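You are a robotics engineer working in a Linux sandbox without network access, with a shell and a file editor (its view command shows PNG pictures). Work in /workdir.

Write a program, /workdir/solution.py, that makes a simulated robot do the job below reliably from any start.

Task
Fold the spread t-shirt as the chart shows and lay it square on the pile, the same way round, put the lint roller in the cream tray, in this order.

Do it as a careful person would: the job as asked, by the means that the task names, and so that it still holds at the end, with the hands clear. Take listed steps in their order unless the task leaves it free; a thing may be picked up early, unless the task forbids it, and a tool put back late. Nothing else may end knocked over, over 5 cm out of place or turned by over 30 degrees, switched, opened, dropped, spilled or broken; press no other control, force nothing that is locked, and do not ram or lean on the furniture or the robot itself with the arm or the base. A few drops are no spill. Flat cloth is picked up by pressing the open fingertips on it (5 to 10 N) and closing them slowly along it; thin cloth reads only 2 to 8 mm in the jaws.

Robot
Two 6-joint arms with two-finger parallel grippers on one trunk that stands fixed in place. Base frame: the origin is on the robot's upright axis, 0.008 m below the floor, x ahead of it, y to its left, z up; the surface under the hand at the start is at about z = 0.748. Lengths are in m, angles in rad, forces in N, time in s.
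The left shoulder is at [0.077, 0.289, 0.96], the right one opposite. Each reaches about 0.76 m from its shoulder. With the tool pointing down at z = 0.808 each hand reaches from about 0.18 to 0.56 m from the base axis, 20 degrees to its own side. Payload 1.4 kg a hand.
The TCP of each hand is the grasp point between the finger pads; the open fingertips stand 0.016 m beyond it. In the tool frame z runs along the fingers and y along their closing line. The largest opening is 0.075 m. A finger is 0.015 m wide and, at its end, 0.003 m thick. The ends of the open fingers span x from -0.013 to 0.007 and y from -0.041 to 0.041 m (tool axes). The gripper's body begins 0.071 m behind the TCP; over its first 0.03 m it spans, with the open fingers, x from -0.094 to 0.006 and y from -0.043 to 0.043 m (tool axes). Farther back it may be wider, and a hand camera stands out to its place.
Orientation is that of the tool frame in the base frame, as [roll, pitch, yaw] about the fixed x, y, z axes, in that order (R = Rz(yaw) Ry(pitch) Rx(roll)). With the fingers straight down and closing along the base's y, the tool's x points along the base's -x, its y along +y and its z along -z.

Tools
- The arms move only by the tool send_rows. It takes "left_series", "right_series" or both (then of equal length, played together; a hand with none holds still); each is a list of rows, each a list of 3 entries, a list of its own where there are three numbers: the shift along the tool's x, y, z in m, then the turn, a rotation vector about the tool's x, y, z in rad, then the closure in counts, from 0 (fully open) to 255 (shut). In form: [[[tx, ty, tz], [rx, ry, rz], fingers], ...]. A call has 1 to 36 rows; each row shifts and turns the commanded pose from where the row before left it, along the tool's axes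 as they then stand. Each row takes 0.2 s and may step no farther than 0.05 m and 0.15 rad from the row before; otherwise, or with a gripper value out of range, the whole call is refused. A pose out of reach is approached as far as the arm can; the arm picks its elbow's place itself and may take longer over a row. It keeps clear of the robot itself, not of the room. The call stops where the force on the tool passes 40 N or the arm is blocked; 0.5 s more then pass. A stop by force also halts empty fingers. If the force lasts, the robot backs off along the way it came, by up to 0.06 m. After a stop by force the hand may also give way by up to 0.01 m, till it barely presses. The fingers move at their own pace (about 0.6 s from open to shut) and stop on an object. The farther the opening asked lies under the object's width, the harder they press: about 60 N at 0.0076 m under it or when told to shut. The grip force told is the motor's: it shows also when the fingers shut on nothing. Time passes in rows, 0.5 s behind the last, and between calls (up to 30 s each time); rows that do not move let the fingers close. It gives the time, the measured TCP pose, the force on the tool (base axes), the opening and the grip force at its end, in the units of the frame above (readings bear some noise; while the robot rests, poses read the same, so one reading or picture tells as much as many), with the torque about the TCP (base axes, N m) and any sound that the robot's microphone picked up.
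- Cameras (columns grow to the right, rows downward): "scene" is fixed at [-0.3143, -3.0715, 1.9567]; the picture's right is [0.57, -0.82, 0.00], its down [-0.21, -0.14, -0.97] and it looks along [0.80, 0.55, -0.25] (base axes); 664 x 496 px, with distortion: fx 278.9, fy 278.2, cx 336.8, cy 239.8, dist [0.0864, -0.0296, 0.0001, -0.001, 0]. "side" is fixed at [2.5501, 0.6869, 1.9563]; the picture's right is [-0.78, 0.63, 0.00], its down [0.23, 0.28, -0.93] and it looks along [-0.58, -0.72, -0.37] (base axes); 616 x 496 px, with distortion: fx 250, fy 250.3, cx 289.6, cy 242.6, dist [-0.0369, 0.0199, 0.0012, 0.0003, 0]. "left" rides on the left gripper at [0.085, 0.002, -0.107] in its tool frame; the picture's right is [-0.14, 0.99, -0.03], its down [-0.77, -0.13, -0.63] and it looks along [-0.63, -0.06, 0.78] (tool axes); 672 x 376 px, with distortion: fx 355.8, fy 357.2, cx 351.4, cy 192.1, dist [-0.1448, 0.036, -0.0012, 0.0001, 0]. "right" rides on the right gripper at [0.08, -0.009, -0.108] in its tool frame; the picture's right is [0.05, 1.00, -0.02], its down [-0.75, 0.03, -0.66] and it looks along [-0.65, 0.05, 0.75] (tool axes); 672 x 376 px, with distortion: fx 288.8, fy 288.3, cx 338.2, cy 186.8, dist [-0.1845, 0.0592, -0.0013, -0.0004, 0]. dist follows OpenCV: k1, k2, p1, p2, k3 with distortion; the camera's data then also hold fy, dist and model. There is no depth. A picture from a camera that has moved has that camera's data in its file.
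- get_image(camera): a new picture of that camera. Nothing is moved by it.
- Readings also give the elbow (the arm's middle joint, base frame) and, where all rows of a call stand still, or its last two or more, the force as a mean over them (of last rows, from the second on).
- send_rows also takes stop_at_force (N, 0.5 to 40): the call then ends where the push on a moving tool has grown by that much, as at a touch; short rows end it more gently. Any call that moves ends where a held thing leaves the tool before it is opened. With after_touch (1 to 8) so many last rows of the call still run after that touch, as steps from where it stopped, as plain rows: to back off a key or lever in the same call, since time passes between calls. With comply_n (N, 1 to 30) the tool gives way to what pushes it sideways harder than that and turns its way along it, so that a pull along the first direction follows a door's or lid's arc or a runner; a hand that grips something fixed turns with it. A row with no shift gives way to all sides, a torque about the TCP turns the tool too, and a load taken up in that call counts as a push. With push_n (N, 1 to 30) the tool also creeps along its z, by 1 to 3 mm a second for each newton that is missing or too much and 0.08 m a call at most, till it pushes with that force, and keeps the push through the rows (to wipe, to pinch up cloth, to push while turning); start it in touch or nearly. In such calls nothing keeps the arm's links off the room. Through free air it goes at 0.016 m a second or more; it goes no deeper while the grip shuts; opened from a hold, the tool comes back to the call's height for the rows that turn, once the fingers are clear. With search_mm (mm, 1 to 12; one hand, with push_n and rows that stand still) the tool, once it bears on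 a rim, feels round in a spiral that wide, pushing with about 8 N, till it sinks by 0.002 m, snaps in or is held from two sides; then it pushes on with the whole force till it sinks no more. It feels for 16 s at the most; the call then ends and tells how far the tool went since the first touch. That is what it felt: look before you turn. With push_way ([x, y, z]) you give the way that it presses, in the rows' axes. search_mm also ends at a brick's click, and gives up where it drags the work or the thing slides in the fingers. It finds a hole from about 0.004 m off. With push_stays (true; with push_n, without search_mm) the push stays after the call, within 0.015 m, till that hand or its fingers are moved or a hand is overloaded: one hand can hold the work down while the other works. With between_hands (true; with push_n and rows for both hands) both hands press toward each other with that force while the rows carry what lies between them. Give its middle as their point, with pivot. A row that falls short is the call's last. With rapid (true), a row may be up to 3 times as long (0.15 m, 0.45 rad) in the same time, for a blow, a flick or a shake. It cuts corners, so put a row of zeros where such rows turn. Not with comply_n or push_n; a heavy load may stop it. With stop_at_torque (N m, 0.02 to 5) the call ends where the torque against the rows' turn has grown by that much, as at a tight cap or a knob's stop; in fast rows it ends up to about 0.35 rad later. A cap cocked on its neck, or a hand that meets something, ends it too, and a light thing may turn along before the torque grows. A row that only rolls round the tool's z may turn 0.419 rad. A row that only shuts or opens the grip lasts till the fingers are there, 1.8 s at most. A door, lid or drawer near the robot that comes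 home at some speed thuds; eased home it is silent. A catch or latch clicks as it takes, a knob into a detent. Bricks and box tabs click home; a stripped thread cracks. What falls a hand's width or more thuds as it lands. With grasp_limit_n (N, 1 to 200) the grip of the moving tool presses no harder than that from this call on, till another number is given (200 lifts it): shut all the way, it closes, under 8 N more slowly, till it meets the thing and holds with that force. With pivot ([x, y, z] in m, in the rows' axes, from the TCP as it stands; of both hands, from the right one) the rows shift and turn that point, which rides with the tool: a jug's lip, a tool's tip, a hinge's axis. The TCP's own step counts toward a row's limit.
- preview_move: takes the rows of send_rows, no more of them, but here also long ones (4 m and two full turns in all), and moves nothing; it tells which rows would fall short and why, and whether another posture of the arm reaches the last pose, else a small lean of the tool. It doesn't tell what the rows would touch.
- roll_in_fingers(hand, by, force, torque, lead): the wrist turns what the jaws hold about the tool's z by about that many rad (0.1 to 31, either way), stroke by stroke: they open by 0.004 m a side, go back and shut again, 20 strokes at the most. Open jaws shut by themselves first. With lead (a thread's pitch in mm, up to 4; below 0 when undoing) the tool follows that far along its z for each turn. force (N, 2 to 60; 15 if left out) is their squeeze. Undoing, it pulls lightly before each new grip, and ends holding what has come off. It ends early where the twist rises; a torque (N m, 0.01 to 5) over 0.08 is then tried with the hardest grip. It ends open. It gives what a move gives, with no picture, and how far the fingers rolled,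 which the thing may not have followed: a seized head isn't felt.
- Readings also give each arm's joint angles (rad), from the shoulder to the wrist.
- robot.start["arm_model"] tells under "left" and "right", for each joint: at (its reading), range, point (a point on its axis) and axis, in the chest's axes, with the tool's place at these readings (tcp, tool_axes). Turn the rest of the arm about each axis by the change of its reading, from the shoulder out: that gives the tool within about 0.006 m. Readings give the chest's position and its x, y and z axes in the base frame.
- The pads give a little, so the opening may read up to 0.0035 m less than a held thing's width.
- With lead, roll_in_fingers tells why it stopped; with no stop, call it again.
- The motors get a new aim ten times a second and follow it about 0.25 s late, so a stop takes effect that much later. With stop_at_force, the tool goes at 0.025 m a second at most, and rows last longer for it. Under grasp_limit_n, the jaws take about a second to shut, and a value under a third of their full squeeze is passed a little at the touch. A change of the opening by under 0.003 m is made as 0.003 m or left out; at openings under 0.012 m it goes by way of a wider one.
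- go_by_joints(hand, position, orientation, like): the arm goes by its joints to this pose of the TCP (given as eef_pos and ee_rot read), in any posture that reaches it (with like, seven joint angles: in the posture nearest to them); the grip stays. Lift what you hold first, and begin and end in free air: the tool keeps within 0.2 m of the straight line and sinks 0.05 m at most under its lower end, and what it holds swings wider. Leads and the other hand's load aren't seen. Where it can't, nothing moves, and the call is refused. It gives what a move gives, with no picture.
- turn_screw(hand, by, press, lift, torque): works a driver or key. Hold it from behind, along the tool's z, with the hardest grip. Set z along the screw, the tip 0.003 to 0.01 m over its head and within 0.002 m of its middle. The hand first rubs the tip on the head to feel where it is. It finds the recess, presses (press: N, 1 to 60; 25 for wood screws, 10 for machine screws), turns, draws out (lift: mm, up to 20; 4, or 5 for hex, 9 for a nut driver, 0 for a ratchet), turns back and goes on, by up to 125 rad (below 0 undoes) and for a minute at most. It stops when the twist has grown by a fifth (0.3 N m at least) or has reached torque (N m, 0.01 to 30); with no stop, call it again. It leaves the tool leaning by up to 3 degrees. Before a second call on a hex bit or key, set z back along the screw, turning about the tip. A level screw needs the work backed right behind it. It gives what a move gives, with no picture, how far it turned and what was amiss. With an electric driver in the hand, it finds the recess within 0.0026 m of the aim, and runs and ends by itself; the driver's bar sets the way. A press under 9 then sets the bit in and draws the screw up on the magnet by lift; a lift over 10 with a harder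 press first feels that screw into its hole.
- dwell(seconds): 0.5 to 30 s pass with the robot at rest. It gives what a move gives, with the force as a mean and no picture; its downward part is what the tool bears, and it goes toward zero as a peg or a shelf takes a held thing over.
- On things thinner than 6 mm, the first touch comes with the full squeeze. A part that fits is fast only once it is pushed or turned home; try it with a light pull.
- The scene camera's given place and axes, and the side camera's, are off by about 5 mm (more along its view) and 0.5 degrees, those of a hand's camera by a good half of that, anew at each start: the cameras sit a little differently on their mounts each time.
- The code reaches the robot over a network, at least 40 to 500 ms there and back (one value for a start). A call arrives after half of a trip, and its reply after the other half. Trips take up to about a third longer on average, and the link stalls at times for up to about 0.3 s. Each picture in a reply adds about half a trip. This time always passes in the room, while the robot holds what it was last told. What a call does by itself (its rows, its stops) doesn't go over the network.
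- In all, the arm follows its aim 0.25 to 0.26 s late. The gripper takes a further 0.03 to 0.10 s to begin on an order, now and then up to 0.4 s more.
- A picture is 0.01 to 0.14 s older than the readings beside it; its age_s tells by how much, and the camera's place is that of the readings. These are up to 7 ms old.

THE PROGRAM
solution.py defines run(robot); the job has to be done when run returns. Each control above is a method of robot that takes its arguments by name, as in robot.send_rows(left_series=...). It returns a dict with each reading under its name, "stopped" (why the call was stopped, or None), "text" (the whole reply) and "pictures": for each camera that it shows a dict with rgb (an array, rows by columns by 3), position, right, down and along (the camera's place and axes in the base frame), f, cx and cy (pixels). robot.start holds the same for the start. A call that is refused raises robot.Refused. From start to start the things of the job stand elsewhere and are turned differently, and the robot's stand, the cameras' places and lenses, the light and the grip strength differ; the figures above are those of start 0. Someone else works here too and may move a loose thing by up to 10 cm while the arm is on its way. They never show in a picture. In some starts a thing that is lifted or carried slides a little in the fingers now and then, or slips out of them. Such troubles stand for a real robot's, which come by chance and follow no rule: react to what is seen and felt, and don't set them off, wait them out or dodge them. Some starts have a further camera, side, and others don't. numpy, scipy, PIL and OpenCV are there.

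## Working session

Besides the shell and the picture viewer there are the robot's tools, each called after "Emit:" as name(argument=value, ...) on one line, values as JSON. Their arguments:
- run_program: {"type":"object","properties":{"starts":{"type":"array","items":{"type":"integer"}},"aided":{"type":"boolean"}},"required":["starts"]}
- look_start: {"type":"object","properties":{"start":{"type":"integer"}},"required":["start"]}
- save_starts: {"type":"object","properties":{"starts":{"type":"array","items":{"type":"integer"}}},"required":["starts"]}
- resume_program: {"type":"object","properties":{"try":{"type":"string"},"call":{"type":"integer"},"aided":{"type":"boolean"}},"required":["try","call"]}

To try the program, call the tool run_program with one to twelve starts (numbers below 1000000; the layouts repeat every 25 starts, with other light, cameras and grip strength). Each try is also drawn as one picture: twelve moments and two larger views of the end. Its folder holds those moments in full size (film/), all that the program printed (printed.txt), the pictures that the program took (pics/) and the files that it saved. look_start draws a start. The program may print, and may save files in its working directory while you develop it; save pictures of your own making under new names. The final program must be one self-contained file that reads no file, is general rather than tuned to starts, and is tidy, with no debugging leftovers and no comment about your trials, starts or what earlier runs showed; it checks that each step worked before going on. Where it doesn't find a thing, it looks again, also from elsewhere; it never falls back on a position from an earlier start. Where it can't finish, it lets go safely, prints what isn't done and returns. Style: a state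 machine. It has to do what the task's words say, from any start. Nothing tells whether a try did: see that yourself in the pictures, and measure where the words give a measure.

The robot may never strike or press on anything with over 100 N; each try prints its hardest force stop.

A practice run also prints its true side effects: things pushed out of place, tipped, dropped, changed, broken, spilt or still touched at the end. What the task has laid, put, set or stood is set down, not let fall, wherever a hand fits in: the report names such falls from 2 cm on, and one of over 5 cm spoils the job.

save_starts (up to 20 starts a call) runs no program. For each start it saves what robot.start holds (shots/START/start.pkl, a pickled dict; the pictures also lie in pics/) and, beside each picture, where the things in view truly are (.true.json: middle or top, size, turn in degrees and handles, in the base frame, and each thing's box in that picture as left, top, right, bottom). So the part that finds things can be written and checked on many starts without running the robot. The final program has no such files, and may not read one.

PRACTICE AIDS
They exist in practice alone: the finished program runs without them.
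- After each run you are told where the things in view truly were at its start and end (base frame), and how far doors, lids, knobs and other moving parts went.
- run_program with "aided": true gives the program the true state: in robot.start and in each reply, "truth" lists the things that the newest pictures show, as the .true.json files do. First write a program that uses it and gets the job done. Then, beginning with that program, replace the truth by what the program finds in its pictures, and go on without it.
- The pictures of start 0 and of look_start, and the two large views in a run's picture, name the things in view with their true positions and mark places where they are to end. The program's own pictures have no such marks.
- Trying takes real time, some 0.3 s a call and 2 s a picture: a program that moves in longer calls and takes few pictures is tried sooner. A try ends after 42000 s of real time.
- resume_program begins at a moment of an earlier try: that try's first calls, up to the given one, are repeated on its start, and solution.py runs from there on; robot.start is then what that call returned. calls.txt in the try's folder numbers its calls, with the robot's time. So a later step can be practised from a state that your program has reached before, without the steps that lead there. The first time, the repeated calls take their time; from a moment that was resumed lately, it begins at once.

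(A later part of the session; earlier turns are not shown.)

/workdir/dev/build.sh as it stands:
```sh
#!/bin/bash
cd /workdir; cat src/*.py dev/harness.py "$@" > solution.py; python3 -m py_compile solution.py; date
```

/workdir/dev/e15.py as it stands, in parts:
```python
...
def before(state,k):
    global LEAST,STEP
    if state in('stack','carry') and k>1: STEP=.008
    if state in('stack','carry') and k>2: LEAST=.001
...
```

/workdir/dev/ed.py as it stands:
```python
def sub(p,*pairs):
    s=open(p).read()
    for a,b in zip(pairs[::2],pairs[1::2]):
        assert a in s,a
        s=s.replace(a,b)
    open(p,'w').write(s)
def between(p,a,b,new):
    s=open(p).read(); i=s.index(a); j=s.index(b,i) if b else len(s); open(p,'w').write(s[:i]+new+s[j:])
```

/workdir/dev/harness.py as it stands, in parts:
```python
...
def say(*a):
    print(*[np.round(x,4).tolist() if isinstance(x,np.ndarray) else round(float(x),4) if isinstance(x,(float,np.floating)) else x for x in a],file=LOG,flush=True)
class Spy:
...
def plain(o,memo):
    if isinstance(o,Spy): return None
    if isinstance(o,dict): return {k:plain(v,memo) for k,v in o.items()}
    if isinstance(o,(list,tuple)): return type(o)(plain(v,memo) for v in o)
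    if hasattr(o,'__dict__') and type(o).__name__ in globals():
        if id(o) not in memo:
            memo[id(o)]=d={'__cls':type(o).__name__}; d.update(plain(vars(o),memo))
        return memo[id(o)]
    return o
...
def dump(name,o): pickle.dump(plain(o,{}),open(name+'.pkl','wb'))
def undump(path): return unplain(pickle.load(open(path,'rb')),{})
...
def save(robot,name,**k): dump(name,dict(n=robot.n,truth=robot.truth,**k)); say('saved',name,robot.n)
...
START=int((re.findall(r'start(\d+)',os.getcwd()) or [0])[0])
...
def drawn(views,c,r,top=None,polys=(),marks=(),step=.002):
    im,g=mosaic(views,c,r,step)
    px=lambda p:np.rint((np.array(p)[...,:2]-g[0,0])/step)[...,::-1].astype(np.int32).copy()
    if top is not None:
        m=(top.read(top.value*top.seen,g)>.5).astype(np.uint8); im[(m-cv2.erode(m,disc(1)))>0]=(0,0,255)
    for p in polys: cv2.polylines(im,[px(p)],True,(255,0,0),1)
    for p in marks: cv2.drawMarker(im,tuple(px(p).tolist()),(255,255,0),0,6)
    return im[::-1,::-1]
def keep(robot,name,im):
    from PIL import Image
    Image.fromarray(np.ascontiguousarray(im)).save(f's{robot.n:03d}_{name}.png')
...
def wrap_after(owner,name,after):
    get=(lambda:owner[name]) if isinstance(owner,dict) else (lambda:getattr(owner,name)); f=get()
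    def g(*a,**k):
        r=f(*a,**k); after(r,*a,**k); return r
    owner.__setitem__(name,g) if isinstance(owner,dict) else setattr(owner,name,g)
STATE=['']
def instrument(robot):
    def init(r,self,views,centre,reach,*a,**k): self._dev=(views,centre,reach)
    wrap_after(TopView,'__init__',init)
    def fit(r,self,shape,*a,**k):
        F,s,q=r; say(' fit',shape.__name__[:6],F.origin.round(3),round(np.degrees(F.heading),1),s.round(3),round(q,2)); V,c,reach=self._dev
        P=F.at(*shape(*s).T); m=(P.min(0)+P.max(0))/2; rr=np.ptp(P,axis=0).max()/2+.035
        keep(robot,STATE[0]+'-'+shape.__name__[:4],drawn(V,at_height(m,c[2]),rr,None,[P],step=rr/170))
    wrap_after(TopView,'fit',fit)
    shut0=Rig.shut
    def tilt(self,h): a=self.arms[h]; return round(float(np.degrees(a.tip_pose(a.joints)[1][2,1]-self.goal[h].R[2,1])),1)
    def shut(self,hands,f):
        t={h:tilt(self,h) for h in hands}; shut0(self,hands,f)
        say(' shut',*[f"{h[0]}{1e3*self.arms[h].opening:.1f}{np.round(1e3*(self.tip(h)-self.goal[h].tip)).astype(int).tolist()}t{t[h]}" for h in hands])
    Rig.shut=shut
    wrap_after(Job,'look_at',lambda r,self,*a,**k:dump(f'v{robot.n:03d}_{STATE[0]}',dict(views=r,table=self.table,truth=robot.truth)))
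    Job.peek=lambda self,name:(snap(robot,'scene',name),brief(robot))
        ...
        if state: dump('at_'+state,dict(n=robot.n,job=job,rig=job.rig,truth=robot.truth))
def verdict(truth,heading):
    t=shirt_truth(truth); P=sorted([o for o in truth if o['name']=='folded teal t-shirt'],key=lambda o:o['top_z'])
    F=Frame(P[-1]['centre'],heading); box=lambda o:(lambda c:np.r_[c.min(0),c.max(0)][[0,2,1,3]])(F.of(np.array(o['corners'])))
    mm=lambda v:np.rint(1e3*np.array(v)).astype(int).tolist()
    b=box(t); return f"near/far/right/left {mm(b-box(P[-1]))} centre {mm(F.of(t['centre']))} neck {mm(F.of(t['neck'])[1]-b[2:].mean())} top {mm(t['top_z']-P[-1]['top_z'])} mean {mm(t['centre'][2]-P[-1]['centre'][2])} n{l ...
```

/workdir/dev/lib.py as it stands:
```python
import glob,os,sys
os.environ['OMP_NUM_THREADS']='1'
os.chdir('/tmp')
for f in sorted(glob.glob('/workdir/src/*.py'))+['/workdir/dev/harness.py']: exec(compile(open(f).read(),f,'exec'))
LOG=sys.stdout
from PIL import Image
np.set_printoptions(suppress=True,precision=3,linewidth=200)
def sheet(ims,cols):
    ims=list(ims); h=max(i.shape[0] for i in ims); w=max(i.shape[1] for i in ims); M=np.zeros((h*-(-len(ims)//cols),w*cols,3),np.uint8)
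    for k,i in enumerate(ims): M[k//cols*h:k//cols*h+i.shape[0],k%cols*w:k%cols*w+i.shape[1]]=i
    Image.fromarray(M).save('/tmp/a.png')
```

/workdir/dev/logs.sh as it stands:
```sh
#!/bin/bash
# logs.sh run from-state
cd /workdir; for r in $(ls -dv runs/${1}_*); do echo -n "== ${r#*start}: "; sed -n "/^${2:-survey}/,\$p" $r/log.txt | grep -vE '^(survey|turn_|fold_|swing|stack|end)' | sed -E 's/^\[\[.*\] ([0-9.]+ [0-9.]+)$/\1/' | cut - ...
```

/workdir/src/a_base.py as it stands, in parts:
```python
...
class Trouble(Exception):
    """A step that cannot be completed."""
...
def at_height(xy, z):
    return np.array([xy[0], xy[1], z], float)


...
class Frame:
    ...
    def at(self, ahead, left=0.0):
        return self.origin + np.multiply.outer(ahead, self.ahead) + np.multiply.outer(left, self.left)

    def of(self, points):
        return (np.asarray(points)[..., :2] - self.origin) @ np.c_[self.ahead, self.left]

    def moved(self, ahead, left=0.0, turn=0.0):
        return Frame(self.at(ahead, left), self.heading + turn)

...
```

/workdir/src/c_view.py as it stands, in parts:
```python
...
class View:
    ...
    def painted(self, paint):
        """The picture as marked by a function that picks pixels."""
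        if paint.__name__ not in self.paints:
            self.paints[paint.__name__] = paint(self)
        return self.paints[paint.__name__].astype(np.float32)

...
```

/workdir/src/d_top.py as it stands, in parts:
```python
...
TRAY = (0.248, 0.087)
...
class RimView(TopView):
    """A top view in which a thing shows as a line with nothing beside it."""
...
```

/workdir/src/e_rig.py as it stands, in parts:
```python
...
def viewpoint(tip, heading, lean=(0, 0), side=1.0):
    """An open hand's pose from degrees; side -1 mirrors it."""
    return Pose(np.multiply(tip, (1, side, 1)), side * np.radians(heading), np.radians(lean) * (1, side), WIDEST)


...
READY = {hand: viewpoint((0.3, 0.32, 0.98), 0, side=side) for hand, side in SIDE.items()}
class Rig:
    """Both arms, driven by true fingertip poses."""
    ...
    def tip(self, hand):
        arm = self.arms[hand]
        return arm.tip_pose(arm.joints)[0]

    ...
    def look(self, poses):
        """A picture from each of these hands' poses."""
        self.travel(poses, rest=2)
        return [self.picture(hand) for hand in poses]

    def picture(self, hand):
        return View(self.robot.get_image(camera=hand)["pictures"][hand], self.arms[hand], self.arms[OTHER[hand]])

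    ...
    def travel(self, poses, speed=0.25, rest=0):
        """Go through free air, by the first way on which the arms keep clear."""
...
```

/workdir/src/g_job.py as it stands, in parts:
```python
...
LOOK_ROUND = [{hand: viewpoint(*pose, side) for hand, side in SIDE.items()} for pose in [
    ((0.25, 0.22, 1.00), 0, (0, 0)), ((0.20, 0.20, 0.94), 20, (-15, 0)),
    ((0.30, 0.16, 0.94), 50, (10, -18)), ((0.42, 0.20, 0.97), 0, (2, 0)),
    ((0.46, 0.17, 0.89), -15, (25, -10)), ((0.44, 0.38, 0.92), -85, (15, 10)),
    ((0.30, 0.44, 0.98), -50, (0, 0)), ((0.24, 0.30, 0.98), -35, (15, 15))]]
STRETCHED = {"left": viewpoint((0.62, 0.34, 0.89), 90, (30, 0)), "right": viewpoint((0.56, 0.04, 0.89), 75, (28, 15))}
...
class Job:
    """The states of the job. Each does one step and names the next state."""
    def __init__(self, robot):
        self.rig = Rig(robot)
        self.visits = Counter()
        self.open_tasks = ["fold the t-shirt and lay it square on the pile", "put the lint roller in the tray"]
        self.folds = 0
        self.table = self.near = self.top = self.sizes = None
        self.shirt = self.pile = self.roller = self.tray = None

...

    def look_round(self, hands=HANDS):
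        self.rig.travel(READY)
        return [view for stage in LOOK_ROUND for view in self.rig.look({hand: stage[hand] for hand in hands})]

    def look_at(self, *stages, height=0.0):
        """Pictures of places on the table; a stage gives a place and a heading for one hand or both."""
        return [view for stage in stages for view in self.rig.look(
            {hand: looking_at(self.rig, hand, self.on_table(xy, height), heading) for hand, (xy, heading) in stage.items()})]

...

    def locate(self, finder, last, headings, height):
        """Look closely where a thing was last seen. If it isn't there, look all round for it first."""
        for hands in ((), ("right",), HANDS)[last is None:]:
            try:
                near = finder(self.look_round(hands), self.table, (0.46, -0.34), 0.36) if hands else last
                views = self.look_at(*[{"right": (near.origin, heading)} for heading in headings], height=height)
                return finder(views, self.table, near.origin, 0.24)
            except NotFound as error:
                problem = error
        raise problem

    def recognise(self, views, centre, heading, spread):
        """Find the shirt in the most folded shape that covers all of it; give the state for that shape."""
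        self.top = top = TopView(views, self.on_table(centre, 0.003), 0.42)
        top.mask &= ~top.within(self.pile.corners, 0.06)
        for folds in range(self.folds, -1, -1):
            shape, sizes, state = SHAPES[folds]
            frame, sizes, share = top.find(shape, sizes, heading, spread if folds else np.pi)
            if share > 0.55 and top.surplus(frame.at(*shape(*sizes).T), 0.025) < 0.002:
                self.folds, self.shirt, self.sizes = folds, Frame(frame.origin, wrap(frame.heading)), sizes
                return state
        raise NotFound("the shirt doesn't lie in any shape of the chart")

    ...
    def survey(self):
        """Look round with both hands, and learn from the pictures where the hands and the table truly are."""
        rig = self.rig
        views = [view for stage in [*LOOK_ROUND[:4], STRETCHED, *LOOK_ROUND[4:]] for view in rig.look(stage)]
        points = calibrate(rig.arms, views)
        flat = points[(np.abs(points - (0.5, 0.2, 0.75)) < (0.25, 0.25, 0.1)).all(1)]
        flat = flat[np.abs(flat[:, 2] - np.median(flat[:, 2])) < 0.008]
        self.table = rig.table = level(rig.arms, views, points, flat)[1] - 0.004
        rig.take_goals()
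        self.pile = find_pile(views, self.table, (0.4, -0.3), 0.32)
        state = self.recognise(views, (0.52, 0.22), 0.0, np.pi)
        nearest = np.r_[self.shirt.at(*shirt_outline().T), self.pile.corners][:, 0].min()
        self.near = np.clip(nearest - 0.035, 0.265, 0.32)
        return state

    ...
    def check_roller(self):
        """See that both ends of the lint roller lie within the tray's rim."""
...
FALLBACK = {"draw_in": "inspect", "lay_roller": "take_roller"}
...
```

```bash
cd /workdir/dev && python3 - <<'E'
from ed import *
p='/workdir/src/g_job.py'
between(p,'    def locate','    def recognise','''    def locate(self, finder, last, headings, height):
        """Look closely where a thing was last seen. If it isn't there, look all round for it first."""
        def closely(near):
            near = near or finder(self.overview, self.table, (0.46, -0.34), 0.36)
            views = self.look_at(*[{"right": (near.origin, heading)} for heading in headings], height=height)
            return finder(views, self.table, near.origin, 0.24)

        try:
            return closely(last)
        except NotFound:
            self.look_round()
            return closely(None)

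''')
between(p,'    def look_round','    def look_at','''    def look_round(self, stages=LOOK_ROUND):
        self.overview = [view for stage in stages for view in self.rig.look(stage)]
        return self.overview

''')
sub(p,'[view for stage in [*LOOK_ROUND[:4], STRETCHED, *LOOK_ROUND[4:]] for view in rig.look(stage)]','self.look_round([*LOOK_ROUND[:4], STRETCHED, *LOOK_ROUND[4:]])',
'self.table = self.near = self.top','self.table = self.near = self.overview = self.top')
between('harness.py','def instrument','def verdict','''TOUCH=[]
def instrument(robot):
    def init(r,self,views,centre,reach,*a,**k): DEV[id(self)]=(views,centre,reach)
    DEV={}
    wrap_after(TopView,'__init__',init)
    def fit(r,self,shape,*a,**k):
        F,s,q=r; say(' fit',shape.__name__[:4],F.origin.round(3),round(np.degrees(F.heading)),s.round(3),round(q,2)); V,c,reach=DEV[id(self)]
        P=F.at(*shape(*s).T); m=(P.min(0)+P.max(0))/2; rr=max(np.ptp(P,axis=0).max()/2+.035,.13)
        keep(robot,STATE[0]+'-'+shape.__name__[:4],drawn(V,at_height(m,c[2]),rr,None,[P],step=rr/170))
    wrap_after(TopView,'fit',fit)
    wrap_after(TopView,'surplus',lambda r,*a:r>1e-4 and say(' surplus',round(r*1e4)))
    shut0=Rig.shut
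    def shut(self,hands,f):
        TOUCH.extend((STATE[0],h,self.arms[h].joints,self.arms[h].aim_joints,self.goal[h].tip) for h in hands); dump('touch',TOUCH); shut0(self,hands,f)
        say(' shut',*[f"{h[0]}{1e3*self.arms[h].opening:.1f}{np.round(1e3*(self.tip(h)-self.goal[h].tip)).astype(int).tolist()}" for h in hands])
    Rig.shut=shut
    wrap_after(Job,'look_at',lambda r,self,*a,**k:dump(f'v{robot.n:03d}_{STATE[0]}',dict(views=r,table=self.table,truth=robot.truth)))
    Job.peek=lambda self,name:dump(f'p{robot.n:03d}_{name}',dict(views=[self.rig.picture('right')],table=self.table,truth=robot.truth,tray=self.tray))
def drive(robot,job,state,until=None):
    while state and state!=until:
        STATE[0]=state; job.visits[state]+=1; say(state,robot.n)
        if job.visits[state]>(8 if state=='inspect' else 3): raise Trouble('too often')
        if 'before' in globals(): before(state,job.visits[state])
        try: state=getattr(job,state)()
        except (Missed,Slip,NotFound) as e:
            say(' RETRY',repr(e)); state=FALLBACK.get(state,state)
        if STATE[0]=='survey': dump('survey',dict(views=job.overview,table=job.table,truth=robot.start.get('truth'),truth2=robot.truth))
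        if state:
            o,job.overview=job.overview,None; dump(f'at{robot.n:03d}_'+state,dict(n=robot.n,job=job,rig=job.rig,truth=robot.truth)); job.overview=o
''')
sub('harness.py',"d.update(plain(vars(o),memo))","d.update(plain({k:v for k,v in vars(o).items() if k!='paints'},memo))")
sub('logs.sh',"(survey|turn_|fold_|swing|stack|end)","(survey|turn_|fold_|swing|stack|end|inspect|draw_in|check_|take_|lay_)")
E
cat > e16.py <<'E'

def main(robot):
    robot=Spy(robot); instrument(robot); job=Job(robot); rig=job.rig
    drive(robot,job,'survey','draw_in')
    drive(robot,job,'take_roller')
    rig.travel(READY); say(job.open_tasks[1:])
    if START==25:
        rig.travel({'left':viewpoint((.32,.12,.95),0),'right':viewpoint((.32,-.12,.95),0)},rest=3)
        for dy,n in ((0,1),(-.02,8),(0,2),(.02,8),(0,2)):
            r=robot.send_rows(left_series=[[[0,dy,0],[0,0,0],0]]*n); say('guard',r['left_eef_pos'],r['stopped'])
E
./build.sh dev/e16.py
```

```text
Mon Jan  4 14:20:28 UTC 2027
```

Emit:
run_program(starts=[25,26,27,29,33,36,39,41,42,43,46,48], aided=true)

```text
start 25: the program ran to its end; ended at 118 s after 62 calls; force stops 0; side effects: none; picture: runs/027_start25/film.png
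truly, at the start (base frame, m): teal t-shirt middle [0.589, 0.255, 0.75], its own corners (two of the hem, then the upper outer ends) [[0.364, 0.431, 0.749], [0.35, 0.098, 0.75], [0.693, -0.002, 0.75], [0.713, 0.503, 0.75]], the middle of its top edge [0.791, 0.247, 0.749], 100% lying open; lint roller middle [0.413, -0.414, 0.768], turned -117.0 degrees; tee tray top [0.588, -0.281, 0.752], turned -91.0 degrees; small fig jam jar middle [0.383, -0.71, 0.777], turned -36.0 degrees; small pepper jelly jar middle [0.284, -0.765, 0.777], turned -148.0 degrees; small peach jam jar middle [0.349, -0.839, 0.777], turned -117.0 degrees; small chow chow jar middle [0.27, -0.852, 0.777], turned -59.0 degrees; folded teal t-shirt middle [0.389, -0.241, 0.797]; folded teal t-shirt middle [0.384, -0.238, 0.777]; folded teal t-shirt middle [0.388, -0.246, 0.757]; short divider middle [0.449, -0.864, 0.769], turned -92.0 degrees; short divider middle [0.482, -0.865, 0.769], turned -92.0 degrees; divider stand middle [0.482, -0.865, 0.755], turned -92.0 degrees; long divider middle [0.516, -0.866, 0.769], turned -92.0 degrees
truly, at the end (base frame, m): teal t-shirt middle [0.589, 0.255, 0.75], its own corners (two of the hem, then the upper outer ends) [[0.364, 0.431, 0.749], [0.35, 0.098, 0.75], [0.693, -0.002, 0.75], [0.713, 0.503, 0.75]], the middle of its top edge [0.791, 0.247, 0.749], 100% lying open; lint roller middle [0.584, -0.275, 0.772], turned -1.0 degrees; tee tray top [0.588, -0.281, 0.752], turned -91.0 degrees; folded teal t-shirt middle [0.389, -0.241, 0.797]; folded teal t-shirt middle [0.384, -0.238, 0.777]; folded teal t-shirt middle [0.388, -0.246, 0.757]; cream tray middle [0.588, -0.281, 0.763], turned -91.0 degrees

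start 26: the program ran to its end; ended at 113 s after 56 calls; force stops 0; side effects: none; picture: runs/027_start26/film.png
truly, at the start (base frame, m): teal t-shirt middle [0.557, 0.176, 0.748], its own corners (two of the hem, then the upper outer ends) [[0.33, 0.348, 0.747], [0.322, 0.015, 0.748], [0.666, -0.078, 0.748], [0.673, 0.425, 0.747]], the middle of its top edge [0.76, 0.172, 0.747], 100% lying open; lint roller middle [0.457, -0.43, 0.764], turned -65.0 degrees; tee tray top [0.639, -0.344, 0.75], turned -94.0 degrees; folded teal t-shirt middle [0.457, -0.232, 0.795]; folded teal t-shirt middle [0.451, -0.231, 0.775]; folded teal t-shirt middle [0.457, -0.237, 0.755]; small pepper jelly jar middle [0.443, -0.763, 0.776], turned -121.0 degrees
truly, at the end (base frame, m): teal t-shirt middle [0.557, 0.176, 0.748], its own corners (two of the hem, then the upper outer ends) [[0.33, 0.348, 0.747], [0.322, 0.015, 0.748], [0.666, -0.078, 0.748], [0.673, 0.425, 0.747]], the middle of its top edge [0.76, 0.172, 0.747], 100% lying open; lint roller middle [0.633, -0.339, 0.768], turned -3.0 degrees; tee tray top [0.639, -0.344, 0.75], turned -94.0 degrees; folded teal t-shirt middle [0.457, -0.232, 0.795]; folded teal t-shirt middle [0.451, -0.231, 0.775]; folded teal t-shirt middle [0.457, -0.237, 0.755]; cream tray middle [0.639, -0.344, 0.76], turned -94.0 degrees

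start 27: the program ran to its end; ended at 140 s after 79 calls; force stops 0; side effects: none; picture: runs/027_start27/film.png
truly, at the start (base frame, m): teal t-shirt middle [0.601, 0.214, 0.746], its own corners (two of the hem, then the upper outer ends) [[0.385, 0.4, 0.746], [0.355, 0.069, 0.746], [0.692, -0.048, 0.747], [0.738, 0.455, 0.747]], the middle of its top edge [0.803, 0.195, 0.746], 100% lying open; lint roller middle [0.42, -0.466, 0.763], turned -54.0 degrees; tee tray top [0.62, -0.314, 0.748], turned -76.0 degrees; folded teal t-shirt middle [0.408, -0.232, 0.794]; folded teal t-shirt middle [0.402, -0.232, 0.773]; folded teal t-shirt middle [0.409, -0.237, 0.754]; cream tray middle [0.62, -0.314, 0.76], turned -76.0 degrees
truly, at the end (base frame, m): teal t-shirt middle [0.601, 0.214, 0.746], its own corners (two of the hem, then the upper outer ends) [[0.385, 0.4, 0.746], [0.355, 0.069, 0.746], [0.692, -0.048, 0.747], [0.738, 0.455, 0.747]], the middle of its top edge [0.803, 0.195, 0.746], 100% lying open; lint roller middle [0.61, -0.311, 0.767], turned 13.0 degrees; tee tray top [0.62, -0.314, 0.748], turned -76.0 degrees; cream tray middle [0.62, -0.314, 0.76], turned -76.0 degrees; folding chart middle [0.839, -0.315, 0.877], turned -91.0 degrees; folded teal t-shirt middle [0.408, -0.232, 0.794]; folded teal t-shirt middle [0.409, -0.237, 0.754]; folded teal t-shirt middle [0.402, -0.232, 0.773]; small fig jam jar middle [0.397, -0.731, 0.771], turned -102.0 degrees

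start 29: the program ran to its end; ended at 105 s after 56 calls; force stops 0; side effects: none; picture: runs/027_start29/film.png
truly, at the start (base frame, m): teal t-shirt middle [0.507, 0.136, 0.74], its own corners (two of the hem, then the upper outer ends) [[0.287, 0.318, 0.739], [0.264, -0.015, 0.74], [0.604, -0.123, 0.74], [0.638, 0.38, 0.74]], the middle of its top edge [0.709, 0.122, 0.739], 100% lying open; lint roller middle [0.335, -0.498, 0.756], turned -141.0 degrees; tee tray top [0.548, -0.38, 0.741], turned -94.0 degrees; folded teal t-shirt middle [0.38, -0.229, 0.787]; folded teal t-shirt middle [0.374, -0.228, 0.767]; folded teal t-shirt middle [0.381, -0.234, 0.747]; cream tray middle [0.548, -0.38, 0.752], turned -94.0 degrees; folding chart middle [0.703, -0.386, 0.87], turned -94.0 degrees
truly, at the end (base frame, m): teal t-shirt middle [0.507, 0.136, 0.74], its own corners (two of the hem, then the upper outer ends) [[0.287, 0.318, 0.739], [0.264, -0.015, 0.74], [0.604, -0.123, 0.74], [0.638, 0.38, 0.74]], the middle of its top edge [0.709, 0.122, 0.739], 100% lying open; lint roller middle [0.545, -0.371, 0.76], turned -5.0 degrees; tee tray top [0.548, -0.38, 0.741], turned -94.0 degrees; folded teal t-shirt middle [0.38, -0.229, 0.787]; folded teal t-shirt middle [0.374, -0.228, 0.767]; folded teal t-shirt middle [0.381, -0.234, 0.747]; cream tray middle [0.548, -0.38, 0.752], turned -94.0 degrees; folding chart middle [0.703, -0.386, 0.87], turned -94.0 degrees

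start 33: the program ran to its end; ended at 105 s after 56 calls; force stops 0; side effects: none; picture: runs/027_start33/film.png
truly, at the start (base frame, m): teal t-shirt middle [0.492, 0.148, 0.743], its own corners (two of the hem, then the upper outer ends) [[0.245, 0.291, 0.743], [0.278, -0.04, 0.743], [0.63, -0.092, 0.744], [0.581, 0.41, 0.744]], the middle of its top edge [0.694, 0.168, 0.743], 100% lying open; lint roller middle [0.353, -0.529, 0.761], turned -93.0 degrees; tee tray top [0.529, -0.357, 0.745], turned -91.0 degrees; folded teal t-shirt middle [0.342, -0.31, 0.79]; folded teal t-shirt middle [0.337, -0.309, 0.77]; folded teal t-shirt middle [0.342, -0.314, 0.751]; cream tray middle [0.529, -0.357, 0.756], turned -91.0 degrees; folding chart middle [0.738, -0.314, 0.874], turned -86.0 degrees
truly, at the end (base frame, m): teal t-shirt middle [0.492, 0.148, 0.743], its own corners (two of the hem, then the upper outer ends) [[0.245, 0.291, 0.743], [0.278, -0.04, 0.743], [0.63, -0.092, 0.744], [0.581, 0.41, 0.744]], the middle of its top edge [0.694, 0.168, 0.743], 100% lying open; lint roller middle [0.528, -0.352, 0.765], turned -1.0 degrees; tee tray top [0.529, -0.357, 0.745], turned -91.0 degrees; folded teal t-shirt middle [0.342, -0.31, 0.79]; folded teal t-shirt middle [0.337, -0.309, 0.77]; folded teal t-shirt middle [0.342, -0.314, 0.751]; cream tray middle [0.529, -0.357, 0.756], turned -91.0 degrees

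start 36: the program ran to its end; ended at 100 s after 56 calls; force stops 0; side effects: none; picture: runs/027_start36/film.png
truly, at the start (base frame, m): teal t-shirt middle [0.549, 0.207, 0.735], its own corners (two of the hem, then the upper outer ends) [[0.292, 0.331, 0.734], [0.35, 0.003, 0.735], [0.706, -0.022, 0.735], [0.618, 0.475, 0.735]], the middle of its top edge [0.749, 0.242, 0.734], 100% lying open; lint roller middle [0.394, -0.411, 0.753], turned -90.0 degrees; tee tray top [0.614, -0.345, 0.736], turned -101.0 degrees; small pepper jelly jar middle [0.357, -0.732, 0.76], turned -87.0 degrees; folded teal t-shirt middle [0.448, -0.208, 0.782]; folded teal t-shirt middle [0.442, -0.206, 0.762]; folded teal t-shirt middle [0.447, -0.213, 0.742]; small fig jam jar middle [0.455, -0.765, 0.76], turned -57.0 degrees; small chow chow jar middle [0.311, -0.857, 0.76], turned -25.0 degrees
truly, at the end (base frame, m): teal t-shirt middle [0.549, 0.207, 0.735], its own corners (two of the hem, then the upper outer ends) [[0.292, 0.331, 0.734], [0.35, 0.003, 0.735], [0.706, -0.022, 0.735], [0.618, 0.475, 0.735]], the middle of its top edge [0.749, 0.242, 0.734], 100% lying open; lint roller middle [0.615, -0.338, 0.757], turned -9.0 degrees; tee tray top [0.614, -0.345, 0.736], turned -101.0 degrees; folded teal t-shirt middle [0.448, -0.208, 0.782]; folded teal t-shirt middle [0.442, -0.206, 0.762]; folded teal t-shirt middle [0.447, -0.213, 0.742]; cream tray middle [0.614, -0.345, 0.747], turned -101.0 degrees

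start 39: the program ran to its end; ended at 105 s after 56 calls; force stops 0; side effects: none; picture: runs/027_start39/film.png
truly, at the start (base frame, m): teal t-shirt middle [0.532, 0.113, 0.749], its own corners (two of the hem, then the upper outer ends) [[0.286, 0.257, 0.748], [0.317, -0.074, 0.749], [0.67, -0.127, 0.749], [0.623, 0.375, 0.75]], the middle of its top edge [0.734, 0.132, 0.748], 100% lying open; lint roller middle [0.315, -0.514, 0.765], turned -108.0 degrees; tee tray top [0.531, -0.429, 0.751], turned -101.0 degrees; folded teal t-shirt middle [0.326, -0.335, 0.796]; folded teal t-shirt middle [0.321, -0.333, 0.776]; folded teal t-shirt middle [0.326, -0.34, 0.756]; cream tray middle [0.531, -0.429, 0.763], turned -101.0 degrees
truly, at the end (base frame, m): teal t-shirt middle [0.532, 0.113, 0.749], its own corners (two of the hem, then the upper outer ends) [[0.286, 0.257, 0.748], [0.317, -0.074, 0.749], [0.67, -0.127, 0.749], [0.623, 0.375, 0.75]], the middle of its top edge [0.734, 0.132, 0.748], 100% lying open; lint roller middle [0.53, -0.42, 0.77], turned -11.0 degrees; tee tray top [0.531, -0.429, 0.751], turned -101.0 degrees; folded teal t-shirt middle [0.326, -0.335, 0.796]; folded teal t-shirt middle [0.321, -0.333, 0.776]; folded teal t-shirt middle [0.326, -0.34, 0.756]; cream tray middle [0.531, -0.429, 0.763], turned -101.0 degrees; folding chart middle [0.715, -0.384, 0.879], turned -98.0 degrees

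start 41: the program ran to its end; ended at 95 s after 56 calls; force stops 0; side effects: none; picture: runs/027_start41/film.png
truly, at the start (base frame, m): teal t-shirt middle [0.57, 0.212, 0.747], its own corners (two of the hem, then the upper outer ends) [[0.317, 0.344, 0.747], [0.365, 0.014, 0.747], [0.72, -0.021, 0.748], [0.647, 0.478, 0.748]], the middle of its top edge [0.771, 0.241, 0.747], 100% lying open; lint roller middle [0.469, -0.405, 0.764], turned -86.0 degrees; tee tray top [0.629, -0.272, 0.749], turned -82.0 degrees; folded teal t-shirt middle [0.439, -0.199, 0.795]; folded teal t-shirt middle [0.433, -0.199, 0.774]; folded teal t-shirt middle [0.44, -0.203, 0.755]; cream tray middle [0.629, -0.272, 0.761], turned -82.0 degrees
truly, at the end (base frame, m): teal t-shirt middle [0.57, 0.212, 0.747], its own corners (two of the hem, then the upper outer ends) [[0.317, 0.344, 0.747], [0.365, 0.014, 0.747], [0.72, -0.021, 0.748], [0.647, 0.478, 0.748]], the middle of its top edge [0.771, 0.241, 0.747], 100% lying open; lint roller middle [0.624, -0.268, 0.768], turned 9.0 degrees; tee tray top [0.629, -0.272, 0.749], turned -82.0 degrees; folded teal t-shirt middle [0.439, -0.199, 0.795]; folded teal t-shirt middle [0.433, -0.199, 0.774]; folded teal t-shirt middle [0.44, -0.203, 0.755]; cream tray middle [0.629, -0.272, 0.761], turned -82.0 degrees

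start 42: the program ran to its end; ended at 95 s after 56 calls; force stops 0; side effects: none; picture: runs/027_start42/film.png
truly, at the start (base frame, m): teal t-shirt middle [0.567, 0.195, 0.743], its own corners (two of the hem, then the upper outer ends) [[0.312, 0.322, 0.743], [0.365, -0.007, 0.743], [0.721, -0.036, 0.744], [0.64, 0.462, 0.744]], the middle of its top edge [0.767, 0.227, 0.743], 100% lying open; lint roller middle [0.461, -0.47, 0.76], turned -80.0 degrees; tee tray top [0.643, -0.339, 0.745], turned -84.0 degrees; folded teal t-shirt middle [0.438, -0.182, 0.791]; folded teal t-shirt middle [0.432, -0.182, 0.77]; folded teal t-shirt middle [0.439, -0.187, 0.751]; small pepper jelly jar middle [0.441, -0.772, 0.772], turned -95.0 degrees
truly, at the end (base frame, m): teal t-shirt middle [0.567, 0.195, 0.743], its own corners (two of the hem, then the upper outer ends) [[0.312, 0.322, 0.743], [0.365, -0.007, 0.743], [0.721, -0.036, 0.744], [0.64, 0.462, 0.744]], the middle of its top edge [0.767, 0.227, 0.743], 100% lying open; lint roller middle [0.637, -0.335, 0.764], turned 9.0 degrees; tee tray top [0.643, -0.339, 0.745], turned -84.0 degrees; folded teal t-shirt middle [0.438, -0.182, 0.791]; folded teal t-shirt middle [0.432, -0.182, 0.77]; folded teal t-shirt middle [0.439, -0.187, 0.751]; cream tray middle [0.643, -0.339, 0.756], turned -84.0 degrees

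start 43: the program ran to its end; ended at 110 s after 56 calls; force stops 0; side effects: none; picture: runs/027_start43/film.png
truly, at the start (base frame, m): teal t-shirt middle [0.542, 0.233, 0.744], its own corners (two of the hem, then the upper outer ends) [[0.282, 0.352, 0.743], [0.346, 0.025, 0.744], [0.702, 0.007, 0.744], [0.606, 0.502, 0.744]], the middle of its top edge [0.741, 0.272, 0.743], 100% lying open; lint roller middle [0.43, -0.363, 0.76], turned -110.0 degrees; tee tray top [0.638, -0.268, 0.746], turned -84.0 degrees; folded teal t-shirt middle [0.451, -0.153, 0.791]; folded teal t-shirt middle [0.446, -0.153, 0.771]; folded teal t-shirt middle [0.453, -0.158, 0.751]; cream tray middle [0.638, -0.268, 0.758], turned -84.0 degrees
truly, at the end (base frame, m): teal t-shirt middle [0.542, 0.233, 0.744], its own corners (two of the hem, then the upper outer ends) [[0.282, 0.352, 0.743], [0.346, 0.025, 0.744], [0.702, 0.007, 0.744], [0.606, 0.502, 0.744]], the middle of its top edge [0.741, 0.272, 0.743], 100% lying open; lint roller middle [0.631, -0.264, 0.765], turned 7.0 degrees; tee tray top [0.638, -0.268, 0.746], turned -84.0 degrees; folded teal t-shirt middle [0.451, -0.153, 0.791]; folded teal t-shirt middle [0.446, -0.153, 0.771]; folded teal t-shirt middle [0.453, -0.158, 0.751]; cream tray middle [0.638, -0.268, 0.758], turned -84.0 degrees

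start 46: the program ran to its end; ended at 107 s after 56 calls; force stops 0; side effects: none; picture: runs/027_start46/film.png
truly, at the start (base frame, m): teal t-shirt middle [0.562, 0.276, 0.749], its own corners (two of the hem, then the upper outer ends) [[0.294, 0.375, 0.749], [0.383, 0.054, 0.749], [0.739, 0.063, 0.75], [0.604, 0.55, 0.75]], the middle of its top edge [0.757, 0.33, 0.749], 100% lying open; lint roller middle [0.386, -0.342, 0.765], turned -112.0 degrees; tee tray top [0.443, -0.468, 0.751], turned 8.0 degrees; folded teal t-shirt middle [0.432, -0.163, 0.797]; folded teal t-shirt middle [0.427, -0.163, 0.777]; folded teal t-shirt middle [0.433, -0.168, 0.757]; cream tray middle [0.443, -0.468, 0.762], turned 8.0 degrees
truly, at the end (base frame, m): teal t-shirt middle [0.562, 0.276, 0.749], its own corners (two of the hem, then the upper outer ends) [[0.294, 0.375, 0.749], [0.383, 0.054, 0.749], [0.739, 0.063, 0.75], [0.604, 0.55, 0.75]], the middle of its top edge [0.757, 0.33, 0.749], 100% lying open; lint roller middle [0.454, -0.467, 0.769], turned -82.0 degrees; tee tray top [0.443, -0.468, 0.751], turned 8.0 degrees; folded teal t-shirt middle [0.432, -0.163, 0.797]; folded teal t-shirt middle [0.427, -0.163, 0.777]; folded teal t-shirt middle [0.433, -0.168, 0.757]; cream tray middle [0.443, -0.468, 0.762], turned 8.0 degrees

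start 48: the program ran to its end; ended at 110 s after 56 calls; force stops 0; side effects: none; picture: runs/027_start48/film.png
truly, at the start (base frame, m): teal t-shirt middle [0.497, 0.225, 0.741], its own corners (two of the hem, then the upper outer ends) [[0.263, 0.39, 0.741], [0.266, 0.057, 0.741], [0.613, -0.026, 0.742], [0.609, 0.479, 0.742]], the middle of its top edge [0.699, 0.227, 0.741], 100% lying open; lint roller middle [0.303, -0.471, 0.758], turned -56.0 degrees; tee tray top [0.503, -0.319, 0.743], turned -107.0 degrees; folded teal t-shirt middle [0.325, -0.228, 0.789]; folded teal t-shirt middle [0.32, -0.226, 0.768]; folded teal t-shirt middle [0.325, -0.233, 0.749]; cream tray middle [0.503, -0.319, 0.753], turned -107.0 degrees; folding chart middle [0.727, -0.327, 0.872], turned -81.0 degrees
truly, at the end (base frame, m): teal t-shirt middle [0.497, 0.225, 0.741], its own corners (two of the hem, then the upper outer ends) [[0.263, 0.39, 0.741], [0.266, 0.057, 0.741], [0.613, -0.026, 0.742], [0.609, 0.479, 0.742]], the middle of its top edge [0.699, 0.227, 0.741], 100% lying open; lint roller middle [0.501, -0.314, 0.762], turned -18.0 degrees; tee tray top [0.503, -0.319, 0.743], turned -107.0 degrees; folded teal t-shirt middle [0.325, -0.228, 0.789]; folded teal t-shirt middle [0.32, -0.226, 0.768]; folded teal t-shirt middle [0.325, -0.233, 0.749]; cream tray middle [0.503, -0.319, 0.753], turned -107.0 degrees
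```

```bash
cd /workdir && dev/logs.sh 027 take_roller | sed -E 's/ (tray|hand) \[[^]]*\] -?[0-9]+/ \1/g'; python3 - <<'E'
import sys; sys.path.insert(0,'/workdir/dev')
from lib import *
sheet([cv2.resize(undump(glob.glob(f'/workdir/runs/027_start{s}/p*over.pkl')[0])['views'][0].rgb,None,fx=.6,fy=.6)[::-1,::-1] for s in (25,41,46)],3)
E
```

```text
== 25:  tray [.252,.082] .78; tray [.248,.084] 1.0; hand [1.012] 1.0; hand [1.023] 1.0; hand [1.046] 1.0; r19.0[1,0,2]; tray [.248,.088] 1.0; hand [1.008] .98;[];guard [.3252,.1233,.9725] None;   !! call 59 [left hand out of reach,approached as far as the arm can: row 6 row 6: the arm would meet the other arm; short by .02 m and .0 rad] {left_series: 0;guard [.3259,.0256,.975] None;guard [.3259,.0257,.975] None;guard [.3272,.1824,.9716] None;guard [.3271,.1823,.9715] None;
== 26:  tray [.262,.085] .68; tray [.259,.088] .99; hand [.967] 1.0; hand [.96] 1.0; hand [1.023] 1.0; r17.8[0,0,1]; tray [.257,.093] .96; hand [.966] .98;[];
== 27:  tray [.249,.088] .81; tray [.249,.09] 1.0; hand [.944] 1.0; hand [.935] 1.0; hand [.97] .97; r18.0[1,-1,2]; tray [.248,.096] 1.0; hand [.914] .81; tray [.248,.096] 1.0; hand [.902] .79; hand [.99] .1; RETRY NotFound"the lint roller isnt to be seen"; tray [.249,.096] 1.0; hand [.887] .79; hand [.967] .69; RETRY NotFound"the lint roller isnt to be seen";EXC [main,1462,drive,1445] Troubletoo often;
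== 29:  tray [.249,.077] .87; tray [.246,.076] 1.0; hand [.974] 1.0; hand [.967] 1.0; hand [1.003] 1.0; r18.2[-1,1,1]; tray [.245,.081] .98; hand [.965] .98;[];
== 33:  tray [.247,.084] .9; tray [.247,.085] 1.0; hand [1.064] .98; hand [1.024] 1.0; hand [1.056] .97; r18.9[0,-2,2]; tray [.247,.09] .99; hand [.993] 1.0;[];
== 36:  tray [.24,.092] .7; tray [.239,.091] .99; hand [1.047] 1.0; hand [1.05] 1.0; hand [1.089] .95; r19.9[-1,-2,2]; tray [.238,.096] 1.0; hand [1.064] 1.0;[];
== 39:  tray [.256,.089] .94; tray [.253,.092] 1.0; hand [1.018] .98; hand [.96] 1.0; hand [.987] 1.0; r18.0[1,-1,-2]; tray [.252,.096] .99; hand [.949] 1.0;[];
== 41:  tray [.242,.095] .68; tray [.243,.089] .97; hand [.962] 1.0; hand [.952] 1.0; hand [.978] 1.0; r17.9[1,0,1]; tray [.244,.094] .95; hand [.912] .9;[];
== 42:  tray [.251,.09] .65; tray [.251,.089] .99; hand [1.013] 1.0; hand [1.009] 1.0; hand [1.018] 1.0; r18.4[1,0,3]; tray [.25,.095] .98; hand [.986] .98;[];
== 43:  tray [.272,.086] .73; tray [.268,.088] 1.0; hand [.974] 1.0; hand [.971] 1.0; hand [1.014] 1.0; r18.1[1,0,0]; tray [.267,.092] .99; hand [.942] .95;[];
== 46:  tray [.246,.08] 1.0; tray [.246,.082] 1.0; hand [.936] .98; hand [.934] 1.0; hand [.973] .98; r17.5[-1,2,2]; tray [.246,.086] 1.0; hand [.924] 1.0;[];
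== 48:  tray [.248,.085] .88; tray [.245,.086] 1.0; hand [.974] 1.0; hand [.961] .98; hand [1.013] 1.0; r18.6[-1,0,1]; tray [.245,.09] 1.0; hand [.966] .95;[];
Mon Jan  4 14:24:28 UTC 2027
```

View /tmp/a.png

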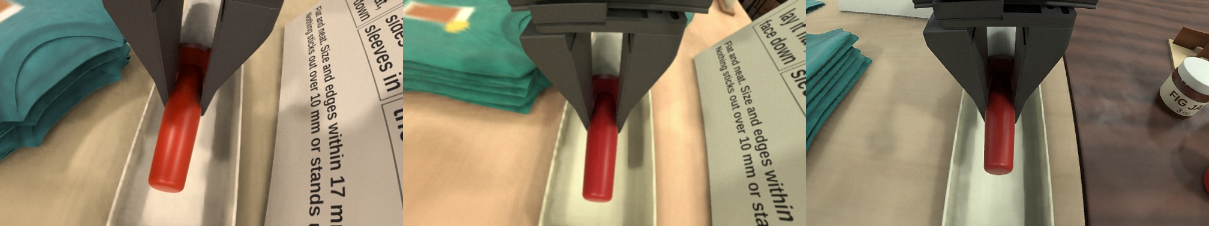

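```bash
cd /workdir/dev && python3 - <<'E'
from lib import *
rng=np.random.default_rng(0)
for f in sorted(glob.glob('/workdir/runs/027_*/p*over.pkl')):
    d=undump(f); T=d['tray']; top=RimView(d['views'],at_height(T.origin,d['table']+.031),.2,ridge,.3)
    o=[]
    for m in [(0,0,0),(0,.03,0),(0,-.06,0),(0,.085,0),(.05,0,0),(-.05,0,0),(.08,.02,.2)]:
        G=T.moved(*m); F,s,q=top.fit(tray_outline,TRAY,G); o.append(f"{np.round(1e3*G.of(F.origin)).astype(int)}{q:.2f}")
    print(*o)
d=undump(sorted(glob.glob('/workdir/runs/027_start27/v*check_roller.pkl'))[1])
sheet([v.rgb[::-1,::-1] for v in d['views']]+[np.dstack([v.painted(scarlet)*255]*3).astype(np.uint8)[::-2,::-2] for v in d['views']],2)
Image.open('/tmp/a.png').crop((0,0,1344,564)).save('/tmp/a.png')
E
```

```text
[ 0 -4]0.54 [-6 -8]0.29 [ 0 17]0.17 [  0 -27]0.26 [-3 -4]0.49 [-1 -4]0.55 [-22 -19]0.40
[ 0 -2]0.46 [  1 -13]0.37 [ -9 -22]0.15 [ 0 -2]0.21 [ 4 -1]0.44 [-4 -2]0.47 [  1 -11]0.29
[ 0 -9]0.41 [-1  9]0.23 [ 0 12]0.18 [ 0 -7]0.21 [ 1 -9]0.41 [-19 -10]0.46 [-10 -14]0.28
[ 0 -4]0.46 [-5 11]0.09 [-1 14]0.19 [ 0 -8]0.20 [ 3 -3]0.44 [-16  -5]0.47 [ 5 -6]0.26
[ 0 -4]0.49 [  1 -10]0.52 [ 0 15]0.24 [ -3 -17]0.29 [-5 -3]0.41 [-13  -5]0.54 [-8 36]0.52
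[ 0 -2]0.50 [ 0 -9]0.43 [-1 13]0.21 [ 0 -2]0.23 [-4 -2]0.47 [10 -2]0.52 [ 19 -14]0.29
[ 0 -4]0.57 [  0 -10]0.47 [-5 15]0.34 [ 0 -3]0.26 [ 6 -8]0.46 [-11  -3]0.58 [-13  32]0.35
[ 0 -3]0.50 [ 1 -9]0.43 [-1 14]0.17 [ 0 -3]0.21 [-2 -3]0.46 [-19  -4]0.54 [ 18 -11]0.26
[ 0 -3]0.57 [  1 -11]0.46 [-1 -3]0.36 [ 0 -3]0.26 [ 1 -4]0.47 [-10  -2]0.58 [-24  16]0.26
[ 0 -3]0.41 [  1 -10]0.41 [-2 10]0.20 [ 0 -5]0.18 [-1 -3]0.44 [-17  -4]0.46 [  5 -17]0.34
[0 1]0.54 [ 18 -29]0.54 [  4 -14]0.32 [ 0 -3]0.24 [16  2]0.38 [-3  1]0.55 [-9  9]0.38
[ 0 -4]0.43 [ 1 12]0.21 [ 1 13]0.21 [ 0 -6]0.20 [-6 -4]0.41 [-14  -5]0.47 [ -5 -17]0.88
```

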